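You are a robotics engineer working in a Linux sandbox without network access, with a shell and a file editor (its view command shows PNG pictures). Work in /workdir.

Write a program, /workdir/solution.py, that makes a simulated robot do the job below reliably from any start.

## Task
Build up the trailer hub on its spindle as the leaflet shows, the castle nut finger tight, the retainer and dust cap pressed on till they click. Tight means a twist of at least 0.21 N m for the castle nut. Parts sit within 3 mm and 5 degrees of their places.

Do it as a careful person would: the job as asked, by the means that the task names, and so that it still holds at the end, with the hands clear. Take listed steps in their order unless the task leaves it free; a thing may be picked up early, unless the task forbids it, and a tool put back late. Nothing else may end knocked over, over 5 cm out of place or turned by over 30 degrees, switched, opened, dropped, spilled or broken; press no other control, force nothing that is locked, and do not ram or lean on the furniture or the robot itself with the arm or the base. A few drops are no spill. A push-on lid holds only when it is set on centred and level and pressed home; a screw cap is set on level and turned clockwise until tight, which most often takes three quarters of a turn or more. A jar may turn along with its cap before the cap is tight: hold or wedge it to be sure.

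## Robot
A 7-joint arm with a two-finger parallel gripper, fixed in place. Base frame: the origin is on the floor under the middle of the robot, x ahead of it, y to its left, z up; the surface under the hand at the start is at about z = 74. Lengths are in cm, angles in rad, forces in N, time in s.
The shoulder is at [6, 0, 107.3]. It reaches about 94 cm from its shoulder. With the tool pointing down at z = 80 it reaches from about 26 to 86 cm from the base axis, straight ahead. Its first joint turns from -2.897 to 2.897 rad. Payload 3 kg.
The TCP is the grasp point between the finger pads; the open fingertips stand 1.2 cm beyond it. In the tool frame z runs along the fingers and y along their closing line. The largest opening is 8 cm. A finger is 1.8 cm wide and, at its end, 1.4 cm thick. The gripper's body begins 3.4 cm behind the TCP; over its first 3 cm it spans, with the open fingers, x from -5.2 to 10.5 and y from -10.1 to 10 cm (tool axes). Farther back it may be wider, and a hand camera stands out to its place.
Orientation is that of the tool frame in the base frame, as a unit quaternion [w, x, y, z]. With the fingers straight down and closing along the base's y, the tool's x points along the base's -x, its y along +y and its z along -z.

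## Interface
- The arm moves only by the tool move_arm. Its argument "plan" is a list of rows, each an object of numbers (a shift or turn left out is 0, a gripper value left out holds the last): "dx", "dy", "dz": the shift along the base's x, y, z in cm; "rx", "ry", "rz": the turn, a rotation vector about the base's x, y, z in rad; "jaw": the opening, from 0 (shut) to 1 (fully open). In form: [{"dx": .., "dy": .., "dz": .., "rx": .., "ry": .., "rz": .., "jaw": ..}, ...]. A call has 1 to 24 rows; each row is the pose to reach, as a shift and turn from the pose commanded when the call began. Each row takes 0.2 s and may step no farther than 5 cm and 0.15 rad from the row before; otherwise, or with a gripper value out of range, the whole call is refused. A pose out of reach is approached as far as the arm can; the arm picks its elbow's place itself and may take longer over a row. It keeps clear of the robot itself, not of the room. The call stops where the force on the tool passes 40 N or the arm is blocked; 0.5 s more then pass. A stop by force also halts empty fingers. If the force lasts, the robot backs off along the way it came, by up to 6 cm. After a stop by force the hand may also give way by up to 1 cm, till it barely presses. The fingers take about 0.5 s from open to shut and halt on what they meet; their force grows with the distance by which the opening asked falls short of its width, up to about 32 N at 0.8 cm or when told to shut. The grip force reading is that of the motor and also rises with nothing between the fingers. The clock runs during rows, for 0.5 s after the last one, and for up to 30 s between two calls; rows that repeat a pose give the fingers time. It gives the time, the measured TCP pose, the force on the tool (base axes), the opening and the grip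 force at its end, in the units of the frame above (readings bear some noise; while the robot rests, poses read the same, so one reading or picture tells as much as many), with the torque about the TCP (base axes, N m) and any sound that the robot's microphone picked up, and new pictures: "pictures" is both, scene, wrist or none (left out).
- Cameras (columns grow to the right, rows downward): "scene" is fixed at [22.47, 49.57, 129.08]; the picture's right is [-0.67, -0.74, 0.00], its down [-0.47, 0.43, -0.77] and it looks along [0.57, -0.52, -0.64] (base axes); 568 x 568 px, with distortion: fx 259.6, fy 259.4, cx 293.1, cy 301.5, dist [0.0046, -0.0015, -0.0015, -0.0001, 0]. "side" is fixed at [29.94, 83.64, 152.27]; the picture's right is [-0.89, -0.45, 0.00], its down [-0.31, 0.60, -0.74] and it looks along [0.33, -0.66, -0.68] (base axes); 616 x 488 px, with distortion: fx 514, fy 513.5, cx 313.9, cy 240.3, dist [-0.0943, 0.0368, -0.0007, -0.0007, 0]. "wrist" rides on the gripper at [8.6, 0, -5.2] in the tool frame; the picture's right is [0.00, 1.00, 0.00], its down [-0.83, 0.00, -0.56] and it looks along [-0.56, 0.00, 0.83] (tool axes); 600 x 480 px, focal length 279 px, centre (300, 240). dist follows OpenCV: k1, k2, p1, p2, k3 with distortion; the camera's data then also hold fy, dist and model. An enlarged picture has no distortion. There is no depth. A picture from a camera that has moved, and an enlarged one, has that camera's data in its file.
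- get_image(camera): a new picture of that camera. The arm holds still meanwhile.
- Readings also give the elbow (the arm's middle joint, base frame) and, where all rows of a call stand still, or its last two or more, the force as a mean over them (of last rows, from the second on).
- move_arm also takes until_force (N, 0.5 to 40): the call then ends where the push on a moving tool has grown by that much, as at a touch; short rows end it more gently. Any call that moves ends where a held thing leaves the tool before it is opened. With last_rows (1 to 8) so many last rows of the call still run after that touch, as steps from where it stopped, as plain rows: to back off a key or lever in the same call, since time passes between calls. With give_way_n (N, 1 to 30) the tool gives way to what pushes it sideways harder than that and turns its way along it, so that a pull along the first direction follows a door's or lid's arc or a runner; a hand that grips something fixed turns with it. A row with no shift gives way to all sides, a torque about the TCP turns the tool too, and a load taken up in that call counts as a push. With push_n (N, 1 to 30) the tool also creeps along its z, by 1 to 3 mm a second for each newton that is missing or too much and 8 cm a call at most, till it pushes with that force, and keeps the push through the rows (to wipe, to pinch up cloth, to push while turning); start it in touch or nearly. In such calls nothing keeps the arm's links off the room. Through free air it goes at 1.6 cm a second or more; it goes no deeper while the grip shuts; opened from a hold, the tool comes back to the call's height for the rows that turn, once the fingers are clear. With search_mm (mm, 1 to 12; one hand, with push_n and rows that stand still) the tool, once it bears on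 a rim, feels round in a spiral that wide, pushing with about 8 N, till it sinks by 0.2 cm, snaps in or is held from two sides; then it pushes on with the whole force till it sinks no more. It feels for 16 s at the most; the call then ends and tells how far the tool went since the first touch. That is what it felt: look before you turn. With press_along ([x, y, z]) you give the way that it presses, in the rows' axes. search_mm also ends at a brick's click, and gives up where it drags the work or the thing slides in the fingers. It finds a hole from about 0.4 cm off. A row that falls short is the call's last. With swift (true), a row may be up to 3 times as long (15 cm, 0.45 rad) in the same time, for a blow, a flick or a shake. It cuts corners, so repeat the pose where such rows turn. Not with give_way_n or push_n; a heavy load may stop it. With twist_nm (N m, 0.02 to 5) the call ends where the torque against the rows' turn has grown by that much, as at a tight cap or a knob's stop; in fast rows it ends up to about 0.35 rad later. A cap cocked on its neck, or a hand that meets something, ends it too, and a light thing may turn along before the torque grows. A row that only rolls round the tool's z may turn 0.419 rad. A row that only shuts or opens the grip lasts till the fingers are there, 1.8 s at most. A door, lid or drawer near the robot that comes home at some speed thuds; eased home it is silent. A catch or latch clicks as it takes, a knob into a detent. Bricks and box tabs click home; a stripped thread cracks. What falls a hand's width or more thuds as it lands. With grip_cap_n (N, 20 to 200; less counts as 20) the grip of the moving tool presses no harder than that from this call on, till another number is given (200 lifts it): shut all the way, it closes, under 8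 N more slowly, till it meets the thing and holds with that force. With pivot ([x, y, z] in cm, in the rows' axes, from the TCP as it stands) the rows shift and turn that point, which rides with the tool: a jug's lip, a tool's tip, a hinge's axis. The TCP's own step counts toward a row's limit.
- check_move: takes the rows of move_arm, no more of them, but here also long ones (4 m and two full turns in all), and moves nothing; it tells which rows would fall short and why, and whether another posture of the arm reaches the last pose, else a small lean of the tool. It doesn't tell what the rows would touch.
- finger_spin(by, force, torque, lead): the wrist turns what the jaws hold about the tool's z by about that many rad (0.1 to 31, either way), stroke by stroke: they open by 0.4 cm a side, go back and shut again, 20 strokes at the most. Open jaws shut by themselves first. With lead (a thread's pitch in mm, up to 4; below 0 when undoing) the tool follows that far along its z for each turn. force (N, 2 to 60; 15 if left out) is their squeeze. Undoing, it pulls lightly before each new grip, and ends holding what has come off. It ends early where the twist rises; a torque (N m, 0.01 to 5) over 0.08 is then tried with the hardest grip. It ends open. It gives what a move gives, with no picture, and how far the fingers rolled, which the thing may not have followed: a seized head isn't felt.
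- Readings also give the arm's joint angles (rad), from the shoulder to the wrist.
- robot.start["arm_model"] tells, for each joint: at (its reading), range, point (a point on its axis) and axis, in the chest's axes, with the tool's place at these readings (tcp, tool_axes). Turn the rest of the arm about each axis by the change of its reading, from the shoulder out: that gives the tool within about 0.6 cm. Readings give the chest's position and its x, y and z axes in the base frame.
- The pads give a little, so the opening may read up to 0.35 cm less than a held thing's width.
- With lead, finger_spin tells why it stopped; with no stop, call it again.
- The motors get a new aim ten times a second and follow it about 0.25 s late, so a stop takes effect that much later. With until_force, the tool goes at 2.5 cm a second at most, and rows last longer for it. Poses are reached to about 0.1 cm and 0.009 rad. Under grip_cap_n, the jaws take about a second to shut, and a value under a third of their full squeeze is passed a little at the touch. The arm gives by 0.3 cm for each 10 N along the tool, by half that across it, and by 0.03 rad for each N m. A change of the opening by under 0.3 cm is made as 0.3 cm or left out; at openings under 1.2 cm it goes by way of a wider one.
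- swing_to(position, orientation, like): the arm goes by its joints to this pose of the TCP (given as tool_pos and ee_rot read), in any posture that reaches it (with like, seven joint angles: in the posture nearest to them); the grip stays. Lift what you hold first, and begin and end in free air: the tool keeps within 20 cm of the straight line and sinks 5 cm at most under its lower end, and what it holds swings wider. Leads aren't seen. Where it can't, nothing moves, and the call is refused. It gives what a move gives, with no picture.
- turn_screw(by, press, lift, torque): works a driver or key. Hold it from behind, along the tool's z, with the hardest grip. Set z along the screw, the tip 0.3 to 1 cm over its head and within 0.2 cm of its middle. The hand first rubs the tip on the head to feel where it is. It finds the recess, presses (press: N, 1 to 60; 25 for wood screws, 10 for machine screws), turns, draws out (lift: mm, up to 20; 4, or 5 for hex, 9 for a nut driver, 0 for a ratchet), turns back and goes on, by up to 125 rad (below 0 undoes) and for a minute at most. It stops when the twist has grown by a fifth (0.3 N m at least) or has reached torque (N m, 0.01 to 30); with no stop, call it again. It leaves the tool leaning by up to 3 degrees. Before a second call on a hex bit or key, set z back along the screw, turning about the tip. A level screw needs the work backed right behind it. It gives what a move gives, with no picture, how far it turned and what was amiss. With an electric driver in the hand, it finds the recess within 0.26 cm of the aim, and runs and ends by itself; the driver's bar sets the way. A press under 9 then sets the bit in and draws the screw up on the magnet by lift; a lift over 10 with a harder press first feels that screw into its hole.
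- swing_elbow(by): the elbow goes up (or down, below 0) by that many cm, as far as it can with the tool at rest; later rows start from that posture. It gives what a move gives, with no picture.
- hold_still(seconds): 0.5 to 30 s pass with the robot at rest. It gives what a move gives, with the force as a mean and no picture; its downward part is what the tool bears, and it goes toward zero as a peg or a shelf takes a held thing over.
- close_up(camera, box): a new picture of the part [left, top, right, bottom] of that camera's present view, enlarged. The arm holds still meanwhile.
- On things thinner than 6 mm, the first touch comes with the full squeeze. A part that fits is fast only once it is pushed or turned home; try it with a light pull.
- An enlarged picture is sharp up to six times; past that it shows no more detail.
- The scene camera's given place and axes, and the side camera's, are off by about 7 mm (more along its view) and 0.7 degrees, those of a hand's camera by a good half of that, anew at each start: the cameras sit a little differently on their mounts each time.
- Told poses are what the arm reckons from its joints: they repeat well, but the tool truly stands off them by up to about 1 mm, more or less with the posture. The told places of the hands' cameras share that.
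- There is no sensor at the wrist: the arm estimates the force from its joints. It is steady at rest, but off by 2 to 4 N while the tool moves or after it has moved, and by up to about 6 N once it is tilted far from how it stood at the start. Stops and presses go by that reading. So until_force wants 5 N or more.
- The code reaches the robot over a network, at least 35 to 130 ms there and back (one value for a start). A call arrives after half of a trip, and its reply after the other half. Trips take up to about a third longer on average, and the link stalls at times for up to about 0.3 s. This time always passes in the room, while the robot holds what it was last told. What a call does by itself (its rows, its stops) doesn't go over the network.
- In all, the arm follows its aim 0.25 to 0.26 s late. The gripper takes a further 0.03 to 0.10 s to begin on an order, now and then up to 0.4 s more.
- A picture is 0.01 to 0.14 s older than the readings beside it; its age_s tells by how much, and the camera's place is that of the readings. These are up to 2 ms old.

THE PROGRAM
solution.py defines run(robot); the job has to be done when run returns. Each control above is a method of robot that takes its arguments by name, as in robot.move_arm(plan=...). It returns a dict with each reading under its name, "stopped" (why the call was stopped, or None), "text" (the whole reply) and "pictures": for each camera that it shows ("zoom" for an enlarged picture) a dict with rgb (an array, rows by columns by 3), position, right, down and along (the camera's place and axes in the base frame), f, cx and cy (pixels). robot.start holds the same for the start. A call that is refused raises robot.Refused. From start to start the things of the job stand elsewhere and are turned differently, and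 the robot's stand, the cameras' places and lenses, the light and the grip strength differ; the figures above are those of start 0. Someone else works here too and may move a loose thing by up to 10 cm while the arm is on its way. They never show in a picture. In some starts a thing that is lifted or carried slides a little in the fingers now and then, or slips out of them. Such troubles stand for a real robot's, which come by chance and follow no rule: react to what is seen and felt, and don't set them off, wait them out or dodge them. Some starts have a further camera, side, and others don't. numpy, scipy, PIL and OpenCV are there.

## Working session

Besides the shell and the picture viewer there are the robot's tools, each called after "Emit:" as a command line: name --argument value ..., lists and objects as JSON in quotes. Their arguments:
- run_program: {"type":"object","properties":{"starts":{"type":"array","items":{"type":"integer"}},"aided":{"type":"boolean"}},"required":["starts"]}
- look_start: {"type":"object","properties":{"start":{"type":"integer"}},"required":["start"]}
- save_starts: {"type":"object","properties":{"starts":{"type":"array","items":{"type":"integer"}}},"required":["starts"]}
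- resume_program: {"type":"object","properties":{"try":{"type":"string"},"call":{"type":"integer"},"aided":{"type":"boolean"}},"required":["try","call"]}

Start 0 reads:
time: 0.0
tool_pos: [39.47, 11.4, 109.25]
ee_rot: [0.0, 0.0, 1.0, 0.0]
force: [0.0, 0.0, 0.0]
wrist_torque: [0.0, 0.0, 0.0]
opening: 7.99
gripper_force: 0.0
joint angles: [0.321, -0.63, 0.007, 2.611, 0.005, 1.161, 0.325]
elbow: [-5.39, -3.7, 137.69]
chest position: [-0.01, 0.01, 107.29]
chest axes: [[1.0, 0.0, 0.0], [0.0, 1.0, 0.0], [0.0, 0.0, 1.0]]
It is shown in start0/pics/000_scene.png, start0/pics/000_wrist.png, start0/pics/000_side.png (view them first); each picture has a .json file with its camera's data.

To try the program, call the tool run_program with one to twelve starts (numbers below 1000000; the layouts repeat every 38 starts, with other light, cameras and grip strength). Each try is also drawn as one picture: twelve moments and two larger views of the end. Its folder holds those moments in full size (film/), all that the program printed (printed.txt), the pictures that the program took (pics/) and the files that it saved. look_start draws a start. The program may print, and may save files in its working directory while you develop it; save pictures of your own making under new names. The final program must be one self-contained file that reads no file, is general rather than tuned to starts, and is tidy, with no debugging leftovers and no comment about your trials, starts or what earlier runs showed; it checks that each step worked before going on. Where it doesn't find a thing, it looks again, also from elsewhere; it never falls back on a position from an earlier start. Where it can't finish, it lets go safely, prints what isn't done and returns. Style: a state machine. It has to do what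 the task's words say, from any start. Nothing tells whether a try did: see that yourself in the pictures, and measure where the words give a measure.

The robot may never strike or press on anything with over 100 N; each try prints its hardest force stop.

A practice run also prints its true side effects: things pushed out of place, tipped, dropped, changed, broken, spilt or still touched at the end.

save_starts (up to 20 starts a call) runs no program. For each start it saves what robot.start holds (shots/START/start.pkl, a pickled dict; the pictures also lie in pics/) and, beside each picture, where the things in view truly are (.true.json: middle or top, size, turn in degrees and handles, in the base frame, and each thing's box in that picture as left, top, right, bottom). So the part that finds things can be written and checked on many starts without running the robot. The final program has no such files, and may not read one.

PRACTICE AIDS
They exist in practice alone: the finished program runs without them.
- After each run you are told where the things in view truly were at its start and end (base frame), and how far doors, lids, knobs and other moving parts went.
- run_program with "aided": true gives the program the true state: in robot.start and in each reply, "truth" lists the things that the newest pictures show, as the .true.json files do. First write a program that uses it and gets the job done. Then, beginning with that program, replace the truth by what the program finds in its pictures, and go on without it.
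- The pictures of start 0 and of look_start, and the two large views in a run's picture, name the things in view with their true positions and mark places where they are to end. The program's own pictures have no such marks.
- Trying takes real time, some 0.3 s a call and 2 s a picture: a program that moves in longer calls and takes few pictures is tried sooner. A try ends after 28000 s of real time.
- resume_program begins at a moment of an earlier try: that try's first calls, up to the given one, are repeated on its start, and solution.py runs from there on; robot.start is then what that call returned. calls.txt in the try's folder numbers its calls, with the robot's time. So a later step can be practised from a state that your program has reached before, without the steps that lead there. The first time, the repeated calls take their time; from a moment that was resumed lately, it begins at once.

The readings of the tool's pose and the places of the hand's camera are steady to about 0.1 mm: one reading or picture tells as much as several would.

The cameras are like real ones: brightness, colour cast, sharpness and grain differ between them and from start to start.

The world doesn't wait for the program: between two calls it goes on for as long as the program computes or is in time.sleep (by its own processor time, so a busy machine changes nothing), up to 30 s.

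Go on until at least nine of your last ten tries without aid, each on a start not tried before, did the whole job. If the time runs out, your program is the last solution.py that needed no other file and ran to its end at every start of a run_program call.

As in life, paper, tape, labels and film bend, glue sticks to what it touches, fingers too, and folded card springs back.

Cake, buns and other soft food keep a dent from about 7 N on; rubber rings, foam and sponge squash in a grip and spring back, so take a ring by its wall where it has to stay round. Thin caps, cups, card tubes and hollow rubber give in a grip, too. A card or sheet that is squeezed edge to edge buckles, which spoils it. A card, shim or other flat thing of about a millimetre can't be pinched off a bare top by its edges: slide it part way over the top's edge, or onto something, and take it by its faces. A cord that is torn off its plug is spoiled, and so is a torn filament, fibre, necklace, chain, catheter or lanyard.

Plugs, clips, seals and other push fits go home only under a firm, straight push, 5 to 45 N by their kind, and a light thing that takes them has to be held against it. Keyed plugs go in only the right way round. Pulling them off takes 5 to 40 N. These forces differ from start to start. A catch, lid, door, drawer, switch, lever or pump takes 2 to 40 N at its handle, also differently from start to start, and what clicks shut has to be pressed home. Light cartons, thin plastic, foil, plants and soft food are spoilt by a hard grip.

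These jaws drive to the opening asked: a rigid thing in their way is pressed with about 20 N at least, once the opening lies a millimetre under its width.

```bash
cd /workdir; ls -laR . | head -50; cat start0/pics/*.json; nproc; free -g; python3 -c "import numpy, scipy, cv2, sys; print(sys.version, numpy.__version__, scipy.__version__, cv2.__version__)"
```

```text
.:
total 16
drwxr-xr-x  4 agent agent 4096 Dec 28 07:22 .
drwxr-xr-x 22 root  root  4096 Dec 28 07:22 ..
drwxr-xr-x  2 agent agent 4096 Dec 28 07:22 pics
drwxr-xr-x  3 agent agent 4096 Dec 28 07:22 start0

./pics:
total 8
drwxr-xr-x 2 agent agent 4096 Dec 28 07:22 .
drwxr-xr-x 4 agent agent 4096 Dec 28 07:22 ..

./start0:
total 12
drwxr-xr-x 3 agent agent 4096 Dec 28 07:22 .
drwxr-xr-x 4 agent agent 4096 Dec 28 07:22 ..
drwxr-xr-x 2 agent agent 4096 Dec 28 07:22 pics

./start0/pics:
total 1268
drwxr-xr-x 2 agent agent   4096 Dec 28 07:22 .
drwxr-xr-x 3 agent agent   4096 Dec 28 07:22 ..
-rw-r--r-- 1 agent agent    277 Jan  1  1970 000_scene.json
-rw-r--r-- 1 agent agent 469106 Jan  1  1970 000_scene.png
-rw-r--r-- 1 agent agent    273 Jan  1  1970 000_side.json
-rw-r--r-- 1 agent agent 440854 Jan  1  1970 000_side.png
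-rw-r--r-- 1 agent agent    193 Jan  1  1970 000_wrist.json
-rw-r--r-- 1 agent agent 362897 Jan  1  1970 000_wrist.png
{"position": [22.47, 49.57, 129.08], "right": [-0.6738, -0.7389, 0.0], "down": [-0.4704, 0.4289, -0.7712], "along": [0.5699, -0.5196, -0.6366], "f": 259.6, "cx": 293.1, "cy": 301.5, "fy": 259.4, "dist": [0.0046, -0.0015, -0.0015, -0.0001, 0], "model": "radial", "age_s": 0.104}{"position": [29.94, 83.64, 152.27], "right": [-0.8921, -0.4519, 0.0], "down": [-0.3055, 0.603, -0.7369], "along": [0.333, -0.6574, -0.676], "f": 514.0, "cx": 313.9, "cy": 240.3, "fy": 513.5, "dist": [-0.0943, 0.0368, -0.0007, -0.0007, 0], "model": "radial", "age_s": 0.07}{"position": [30.86, 11.38, 114.37], "right": [0.0003, 1.0, 0.0009], "down": [0.8266, -0.0008, 0.5629], "along": [0.5629, 0.0005, -0.8266], "f": 279.0, "cx": 300.0, "cy": 240.0, "age_s": 0.042}2
               total        used        free      shared  buff/cache   available
Mem:               3           0           3           0           0           3
Swap:              0           0           0
3.13.15 (main, Aug  5 2026, 12:25:43) [GCC 15.3.0] 2.3.5 1.16.1 4.12.0
```

View /workdir/start0/pics/000_scene.png

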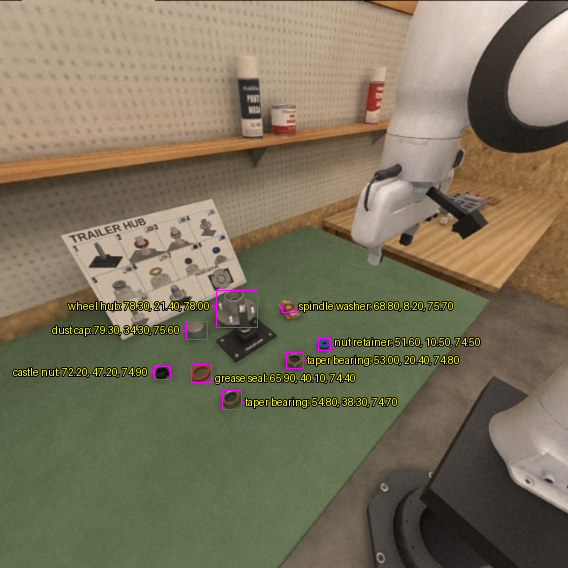

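View /workdir/start0/pics/000_wrist.png

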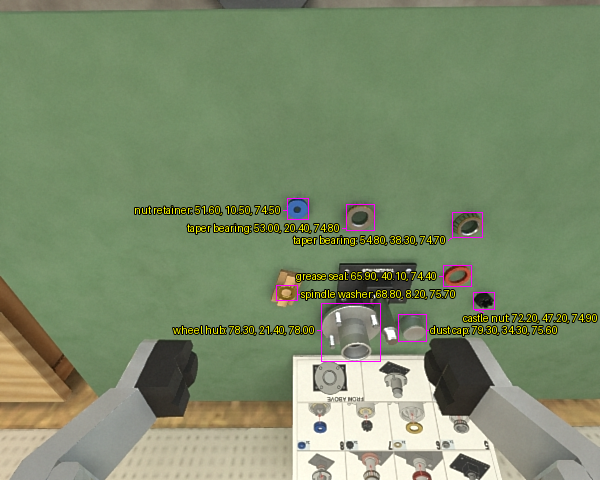

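View /workdir/start0/pics/000_side.png

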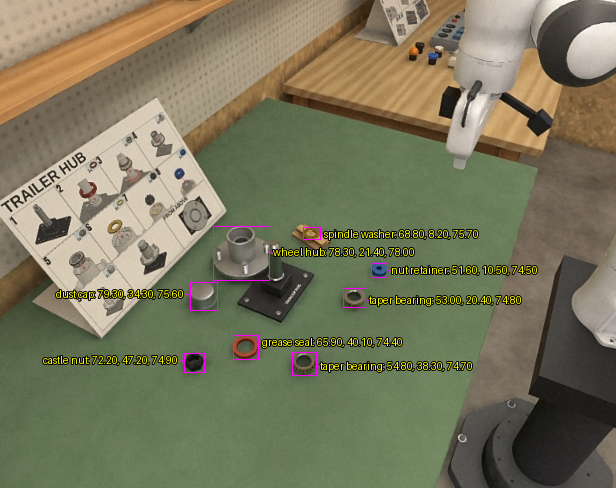

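Emit:
save_starts --starts '[0,1,2,3,4,5,6,7,8,9,10,11,12,13,14,15,16,17,18,19]'

```text
shots/0: start.pkl, pics/000_scene.true.json, pics/000_wrist.true.json, pics/000_side.true.json
shots/1: start.pkl, pics/000_scene.true.json, pics/000_wrist.true.json, pics/000_side.true.json
shots/2: start.pkl, pics/000_scene.true.json, pics/000_wrist.true.json, pics/000_side.true.json
shots/3: start.pkl, pics/000_scene.true.json, pics/000_wrist.true.json, pics/000_side.true.json
shots/4: start.pkl, pics/000_scene.true.json, pics/000_wrist.true.json, pics/000_side.true.json
shots/5: start.pkl, pics/000_scene.true.json, pics/000_wrist.true.json, pics/000_side.true.json
shots/6: start.pkl, pics/000_scene.true.json, pics/000_wrist.true.json, pics/000_side.true.json
shots/7: start.pkl, pics/000_scene.true.json, pics/000_wrist.true.json, pics/000_side.true.json
shots/8: start.pkl, pics/000_scene.true.json, pics/000_wrist.true.json, pics/000_side.true.json
shots/9: start.pkl, pics/000_scene.true.json, pics/000_wrist.true.json, pics/000_side.true.json
shots/10: start.pkl, pics/000_scene.true.json, pics/000_wrist.true.json, pics/000_side.true.json
shots/11: start.pkl, pics/000_scene.true.json, pics/000_wrist.true.json, pics/000_side.true.json
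shots/12: start.pkl, pics/000_scene.true.json, pics/000_wrist.true.json, pics/000_side.true.json
shots/13: start.pkl, pics/000_scene.true.json, pics/000_wrist.true.json, pics/000_side.true.json
shots/14: start.pkl, pics/000_scene.true.json, pics/000_wrist.true.json, pics/000_side.true.json
shots/15: start.pkl, pics/000_scene.true.json, pics/000_wrist.true.json, pics/000_side.true.json
shots/16: start.pkl, pics/000_scene.true.json, pics/000_wrist.true.json, pics/000_side.true.json
shots/17: start.pkl, pics/000_scene.true.json, pics/000_wrist.true.json, pics/000_side.true.json
shots/18: start.pkl, pics/000_scene.true.json, pics/000_wrist.true.json, pics/000_side.true.json
shots/19: start.pkl, pics/000_scene.true.json, pics/000_wrist.true.json, pics/000_side.true.json
```

```bash
cd /workdir; cat > solution.py <<'EOF'
import numpy as np, pickle
from PIL import Image
def run(robot):
    s = robot.start
    print({k:v for k,v in s.items() if k not in ('pictures',)})
    print(dir(robot))
    r = robot.close_up(camera='side', box=[0,90,240,340])
    Image.fromarray(r['pictures']['zoom']['rgb']).save('leaf_side.png')
    print(r['text'])
    print({k:(v if k!='rgb' else v.shape) for k,v in r['pictures']['zoom'].items()})
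    r = robot.close_up(camera='side', box=[0,160,120,280])
    r = robot.close_up(camera='side', box=[60,110,180,230])
    r = robot.close_up(camera='side', box=[110,130,230,250])
    r = robot.close_up(camera='side', box=[50,220,170,340])
    r = robot.close_up(camera='side', box=[200,210,320,330])
    r = robot.close_up(camera='wrist', box=[285,340,505,480])
EOF
```

```text
(no output)
```

Emit:
run_program --starts '[0]' --aided true

```text
start 0: the program ran to its end; ended at 1 s after 7 calls; force stops 0; side effects: none; picture: runs/002_start0/film.png
truly, at the start (base frame, cm): grease seal middle [65.9, 40.1, 74.4], turned -76.0 degrees; taper bearing middle [54.8, 38.3, 74.7], turned -135.0 degrees; wheel hub middle [78.3, 21.4, 78.0], turned 174.0 degrees; taper bearing middle [53.0, 20.4, 74.8], turned 64.0 degrees; spindle washer middle [68.8, 8.2, 75.7], turned 73.0 degrees; castle nut middle [72.2, 47.2, 74.9], turned 79.0 degrees; nut retainer middle [51.6, 10.5, 74.5], turned 12.0 degrees; dust cap middle [79.3, 34.3, 75.6], turned 13.0 degrees
truly, at the end (base frame, cm): grease seal middle [65.9, 40.1, 74.4], turned -76.0 degrees; taper bearing middle [54.8, 38.3, 74.7], turned -135.0 degrees; wheel hub middle [78.3, 21.4, 78.0], turned 174.0 degrees; taper bearing middle [53.0, 20.4, 74.8], turned 64.0 degrees; spindle washer middle [68.8, 8.2, 75.7], turned 73.0 degrees; castle nut middle [72.2, 47.2, 74.9], turned 79.0 degrees; nut retainer middle [51.6, 10.5, 74.5], turned 12.0 degrees; dust cap middle [79.3, 34.3, 75.6], turned 13.0 degrees
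0, 'tilt': 0, 'foot_top_z': [74.0, 74.9]}, {'name': 'taper bearing', 'centre': [54.8, 38.3, 74.7], 'size': [4.4, 4.4, 1.5], 'yaw': -135.0, 'tilt': 0, 'foot_top_z': [74.0, 75.5]}, {'name': 'wheel hub', 'centre': [78.3, 21.4, 78.0], 'size': [12.4, 12.4, 8.0], 'yaw': 174.0, 'tilt': 0, 'foot_top_z': [74.0, 82.0]}, {'name': 'taper bearing', 'centre': [53.0, 20.4, 74.8], 'size': [4.4, 4.4, 1.5], 'yaw': 64.0, 'tilt': 180, 'foot_top_z': [74.0, 75.5]}, {'name': 'spindle washer', 'centre': [68.8, 8.2, 75.7], 'size': [3.8, 3.8, 0.3], 'yaw': 73.0, 'tilt': 0, 'foot_top_z': [75.6, 75.9]}, {'name': 'castle nut', 'centre': [72.2, 47.2, 74.9], 'size': [2.9, 3.3, 1.8], 'yaw': 79.0, 'tilt': 0, 'foot_top_z': [74.0, 75.8]}, {'name': 'nut retainer', 'centre': [51.6, 10.5, 74.5], 'size': [3.3, 3.3, 1.0], 'yaw': 12.0, 'tilt': 0, 'foot_top_z': [74.0, 75.0]}, {'name': 'dust cap', 'centre': [79.3, 34.3, 75.6], 'size': [5.2, 5.2, 3.3], 'yaw': 13.0, 'tilt': 0, 'foot_top_z': [74.0, 77.3]}], 'arm_model': {'at': [0.32044, -0.63076, 0.00698, 2.61154, 0.00454, 1.16012, 0.32393], 'range': [[-2.86234, 2.86234], [-1.72788, 1.72788], [-2.86234, 2.86234], [0.10472, 3.03687], [-2.86234, 2.86234], [-0.57596, 3.12414], [-3.64774, 2.07694]], 'point': [[6.0, 0.0, 0.0], [6.0, 0.0, 0.0], [-11.69, -5.87, 25.52], [-5.38, -3.72, 30.39], [31.11, 8.59, 22.65], [31.11, 8.59, 22.65], [39.46, 11.39, 11.95]], 'axis': [[0.0, 0.0, 1.0], [-0.315, 0.9491, 0.0], [-0.5597, -0.1858, 0.8076], [-0.3203, 0.9473, -0.0041], [0.8693, 0.2922, -0.3986], [-0.3186, 0.9479, 0.0001], [0.0007, 0.0003, -1.0]], 'slides': [False, False, False, False, False, False, False], 'tcp': [39.46, 11.4, 1.95], 'tool_axes': [[-1.0, -0.0002, -0.0007], [-0.0002, 1.0, 0.0003], [0.0007, 0.0003, -1.0]]}}
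['Refused', '__class__', '__delattr__', '__dict__', '__dir__', '__doc__', '__eq__', '__firstlineno__', '__format__', '__ge__', '__getattr__', '__getattribute__', '__getstate__', '__gt__', '__hash__', '__init__', '__init_subclass__', '__le__', '__lt__', '__module__', '__ne__', '__new__', '__reduce__', '__reduce_ex__', '__repr__', '__setattr__', '__sizeof__', '__static_attributes__', '__str__', '__subclasshook__', '__weakref__', '_answer', '_n', 'start']
1.88 times; it has an f, cx and cy of its own
{'position': array([ 29.94,  83.64, 152.27]), 'right': array([-0.8921, -0.4519,  0.    ]), 'down': array([-0.3055,  0.603 , -0.7369]), 'along': array([ 0.333 , -0.6574, -0.676 ]), 'f': 966.5, 'cx': 621.8, 'cy': 293.1, 'age_s': 0.093, 'rgb': (488, 616, 3)}
```

```bash
cd /workdir; ls -R runs | head -50; cat runs/002_start0/printed.txt; cat runs/002_start0/calls.txt; cat shots/0/pics/000_wrist.true.json; ls shots/*/pics | head -30
```

```text
runs:
002_start0

runs/002_start0:
calls.txt
film
film.png
leaf_side.png
pics
printed.txt
solution.py

runs/002_start0/film:
00_0s.png
01_0s.png
02_0s.png
03_0s.png
04_0s.png
05_0s.png
06_1s.png
07_1s.png
08_1s.png
09_1s.png
10_1s.png
11_1s.png

runs/002_start0/pics:
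000_scene.json
000_scene.png
000_side.json
000_side.png
000_wrist.json
000_wrist.png
001_zoom.json
001_zoom.png
002_zoom.json
002_zoom.png
003_zoom.json
003_zoom.png
004_zoom.json
004_zoom.png
005_zoom.json
005_zoom.png
006_zoom.json
006_zoom.png
007_zoom.json
007_zoom.png
{'stopped': None, 'text': 'time: 0.0\ntool_pos: [39.47, 11.4, 109.25]\nee_rot: [0.0, 0.0, 1.0, 0.0]\nforce: [0.0, 0.0, 0.0]\nwrist_torque: [0.0, 0.0, 0.0]\nopening: 7.99\ngripper_force: 0.0\njoint angles: [0.321, -0.63, 0.007, 2.611, 0.005, 1.161, 0.325]\nelbow: [-5.39, -3.7, 137.69]\nchest position: [-0.01, 0.01, 107.29]\nchest axes: [[1.0, 0.0, 0.0], [0.0, 1.0, 0.0], [0.0, 0.0, 1.0]]', 'time': 0.0, 'tool_pos': [39.47, 11.4, 109.25], 'ee_rot': [0.0, 0.0, 1.0, 0.0], 'force': [0.0, 0.0, 0.0], 'wrist_torque': [0.0, 0.0, 0.0], 'opening': 7.99, 'gripper_force': 0.0, 'joint angles': [0.321, -0.63, 0.007, 2.611, 0.005, 1.161, 0.325], 'elbow': [-5.39, -3.7, 137.69], 'chest position': [-0.01, 0.01, 107.29], 'chest axes': [[1.0, 0.0, 0.0], [0.0, 1.0, 0.0], [0.0, 0.0, 1.0]], 'truth': [{'name': 'grease seal', 'centre': [65.9, 40.1, 74.4], 'size': [4.6, 4.6, 0.9], 'yaw': -76.0, 'tilt': 0, 'foot_top_z': [74.0, 74.9]}, {'name': 'taper bearing', 'centre': [54.8, 38.3, 74.7], 'size': [4.4, 4.4, 1.5], 'yaw': -135.0, 'tilt': 0, 'foot_top_z': [74.0, 75.5]}, {'name': 'wheel hub', 'centre': [78.3, 21.4, 78.0], 'size': [12.4, 12.4, 8.0], 'yaw': 174.0, 'tilt': 0, 'foot_top_z': [74.0, 82.0]}, {'name': 'taper bearing', 'centre': [53.0, 20.4, 74.8], 'size': [4.4, 4.4, 1.5], 'yaw': 64.0, 'tilt': 180, 'foot_top_z': [74.0, 75.5]}, {'name': 'spindle washer', 'centre': [68.8, 8.2, 75.7], 'size': [3.8, 3.8, 0.3], 'yaw': 73.0, 'tilt': 0, 'foot_top_z': [75.6, 75.9]}, {'name': 'castle nut', 'centre': [72.2, 47.2, 74.9], 'size': [2.9, 3.3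, 1.8], 'yaw': 79.0, 'tilt': 0, 'foot_top_z': [74.0, 75.8]}, {'name': 'nut retainer', 'centre': [51.6, 10.5, 74.5], 'size': [3.3, 3.3, 1.0], 'yaw': 12.0, 'tilt': 0, 'foot_top_z': [74.0, 75.0]}, {'name': 'dust cap', 'centre': [79.3, 34.3, 75.6], 'size': [5.2, 5.2, 3.3], 'yaw': 13.0, 'tilt': 0, 'foot_top_z': [74.0, 77.3]}], 'arm_model': {'at': [0.32044, -0.63076, 0.00698, 2.61154, 0.00454, 1.16012, 0.32393], 'range': [[-2.86234, 2.86234], [-1.72788, 1.72788], [-2.86234, 2.86234], [0.10472, 3.03687], [-2.86234, 2.86234], [-0.57596, 3.12414], [-3.64774, 2.07694]], 'point': [[6.0, 0.0, 0.0], [6.0, 0.0, 0.0], [-11.69, -5.87, 25.52], [-5.38, -3.72, 30.39], [31.11, 8.59, 22.65], [31.11, 8.59, 22.65], [39.46, 11.39, 11.95]], 'axis': [[0.0, 0.0, 1.0], [-0.315, 0.9491, 0.0], [-0.5597, -0.1858, 0.8076], [-0.3203, 0.9473, -0.0041], [0.8693, 0.2922, -0.3986], [-0.3186, 0.9479, 0.0001], [0.0007, 0.0003, -1.0]], 'slides': [False, False, False, False, False, False, False], 'tcp': [39.46, 11.4, 1.95], 'tool_axes': [[-1.0, -0.0002, -0.0007], [-0.0002, 1.0, 0.0003], [0.0007, 0.0003, -1.0]]}}
['Refused', '__class__', '__delattr__', '__dict__', '__dir__', '__doc__', '__eq__', '__firstlineno__', '__format__', '__ge__', '__getattr__', '__getattribute__', '__getstate__', '__gt__', '__hash__', '__init__', '__init_subclass__', '__le__', '__lt__', '__module__', '__ne__', '__new__', '__reduce__', '__reduce_ex__', '__repr__', '__setattr__', '__sizeof__', '__static_attributes__', '__str__', '__subclasshook__', '__weakref__', '_answer', '_n', 'start']
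1.88 times; it has an f, cx and cy of its own
{'position': array([ 29.94,  83.64, 152.27]), 'right': array([-0.8921, -0.4519,  0.    ]), 'down': array([-0.3055,  0.603 , -0.7369]), 'along': array([ 0.333 , -0.6574, -0.676 ]), 'f': 966.5, 'cx': 621.8, 'cy': 293.1, 'age_s': 0.093, 'rgb': (488, 616, 3)}
1 0.1 s close_up
2 0.4 s close_up
3 0.5 s close_up
4 0.6 s close_up
5 0.7 s close_up
6 0.8 s close_up
7 0.8 s close_up
{"time_s": 0.0, "things": [{"name": "grease seal", "centre": [65.9, 40.1, 74.4], "size": [4.6, 4.6, 0.9], "yaw": -76.0, "tilt": 0, "foot_top_z": [74.0, 74.9], "box": [443, 265, 471, 286]}, {"name": "taper bearing", "centre": [54.8, 38.3, 74.7], "size": [4.4, 4.4, 1.5], "yaw": -135.0, "tilt": 0, "foot_top_z": [74.0, 75.5], "box": [452, 212, 482, 237]}, {"name": "wheel hub", "centre": [78.3, 21.4, 78.0], "size": [12.4, 12.4, 8.0], "yaw": 174.0, "tilt": 0, "foot_top_z": [74.0, 82.0], "box": [321, 303, 380, 361]}, {"name": "taper bearing", "centre": [53.0, 20.4, 74.8], "size": [4.4, 4.4, 1.5], "yaw": 64.0, "tilt": 180, "foot_top_z": [74.0, 75.5], "box": [346, 204, 374, 230]}, {"name": "spindle washer", "centre": [68.8, 8.2, 75.7], "size": [3.8, 3.8, 0.3], "yaw": 73.0, "tilt": 0, "foot_top_z": [75.6, 75.9], "box": [276, 285, 297, 300]}, {"name": "castle nut", "centre": [72.2, 47.2, 74.9], "size": [2.9, 3.3, 1.8], "yaw": 79.0, "tilt": 0, "foot_top_z": [74.0, 75.8], "box": [473, 292, 494, 309]}, {"name": "nut retainer", "centre": [51.6, 10.5, 74.5], "size": [3.3, 3.3, 1.0], "yaw": 12.0, "tilt": 0, "foot_top_z": [74.0, 75.0], "box": [287, 198, 308, 219]}, {"name": "dust cap", "centre": [79.3, 34.3, 75.6], "size": [5.2, 5.2, 3.3], "yaw": 13.0, "tilt": 0, "foot_top_z": [74.0, 77.3], "box": [398, 314, 426, 341]}]}shots/0/pics:
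000_scene.json
000_scene.png
000_scene.true.json
000_side.json
000_side.png
000_side.true.json
000_wrist.json
000_wrist.png
000_wrist.true.json

shots/1/pics:
000_scene.json
000_scene.png
000_scene.true.json
000_side.json
000_side.png
000_side.true.json
000_wrist.json
000_wrist.png
000_wrist.true.json

shots/10/pics:
000_scene.json
000_scene.png
000_scene.true.json
000_side.json
000_side.png
000_side.true.json
000_wrist.json
```

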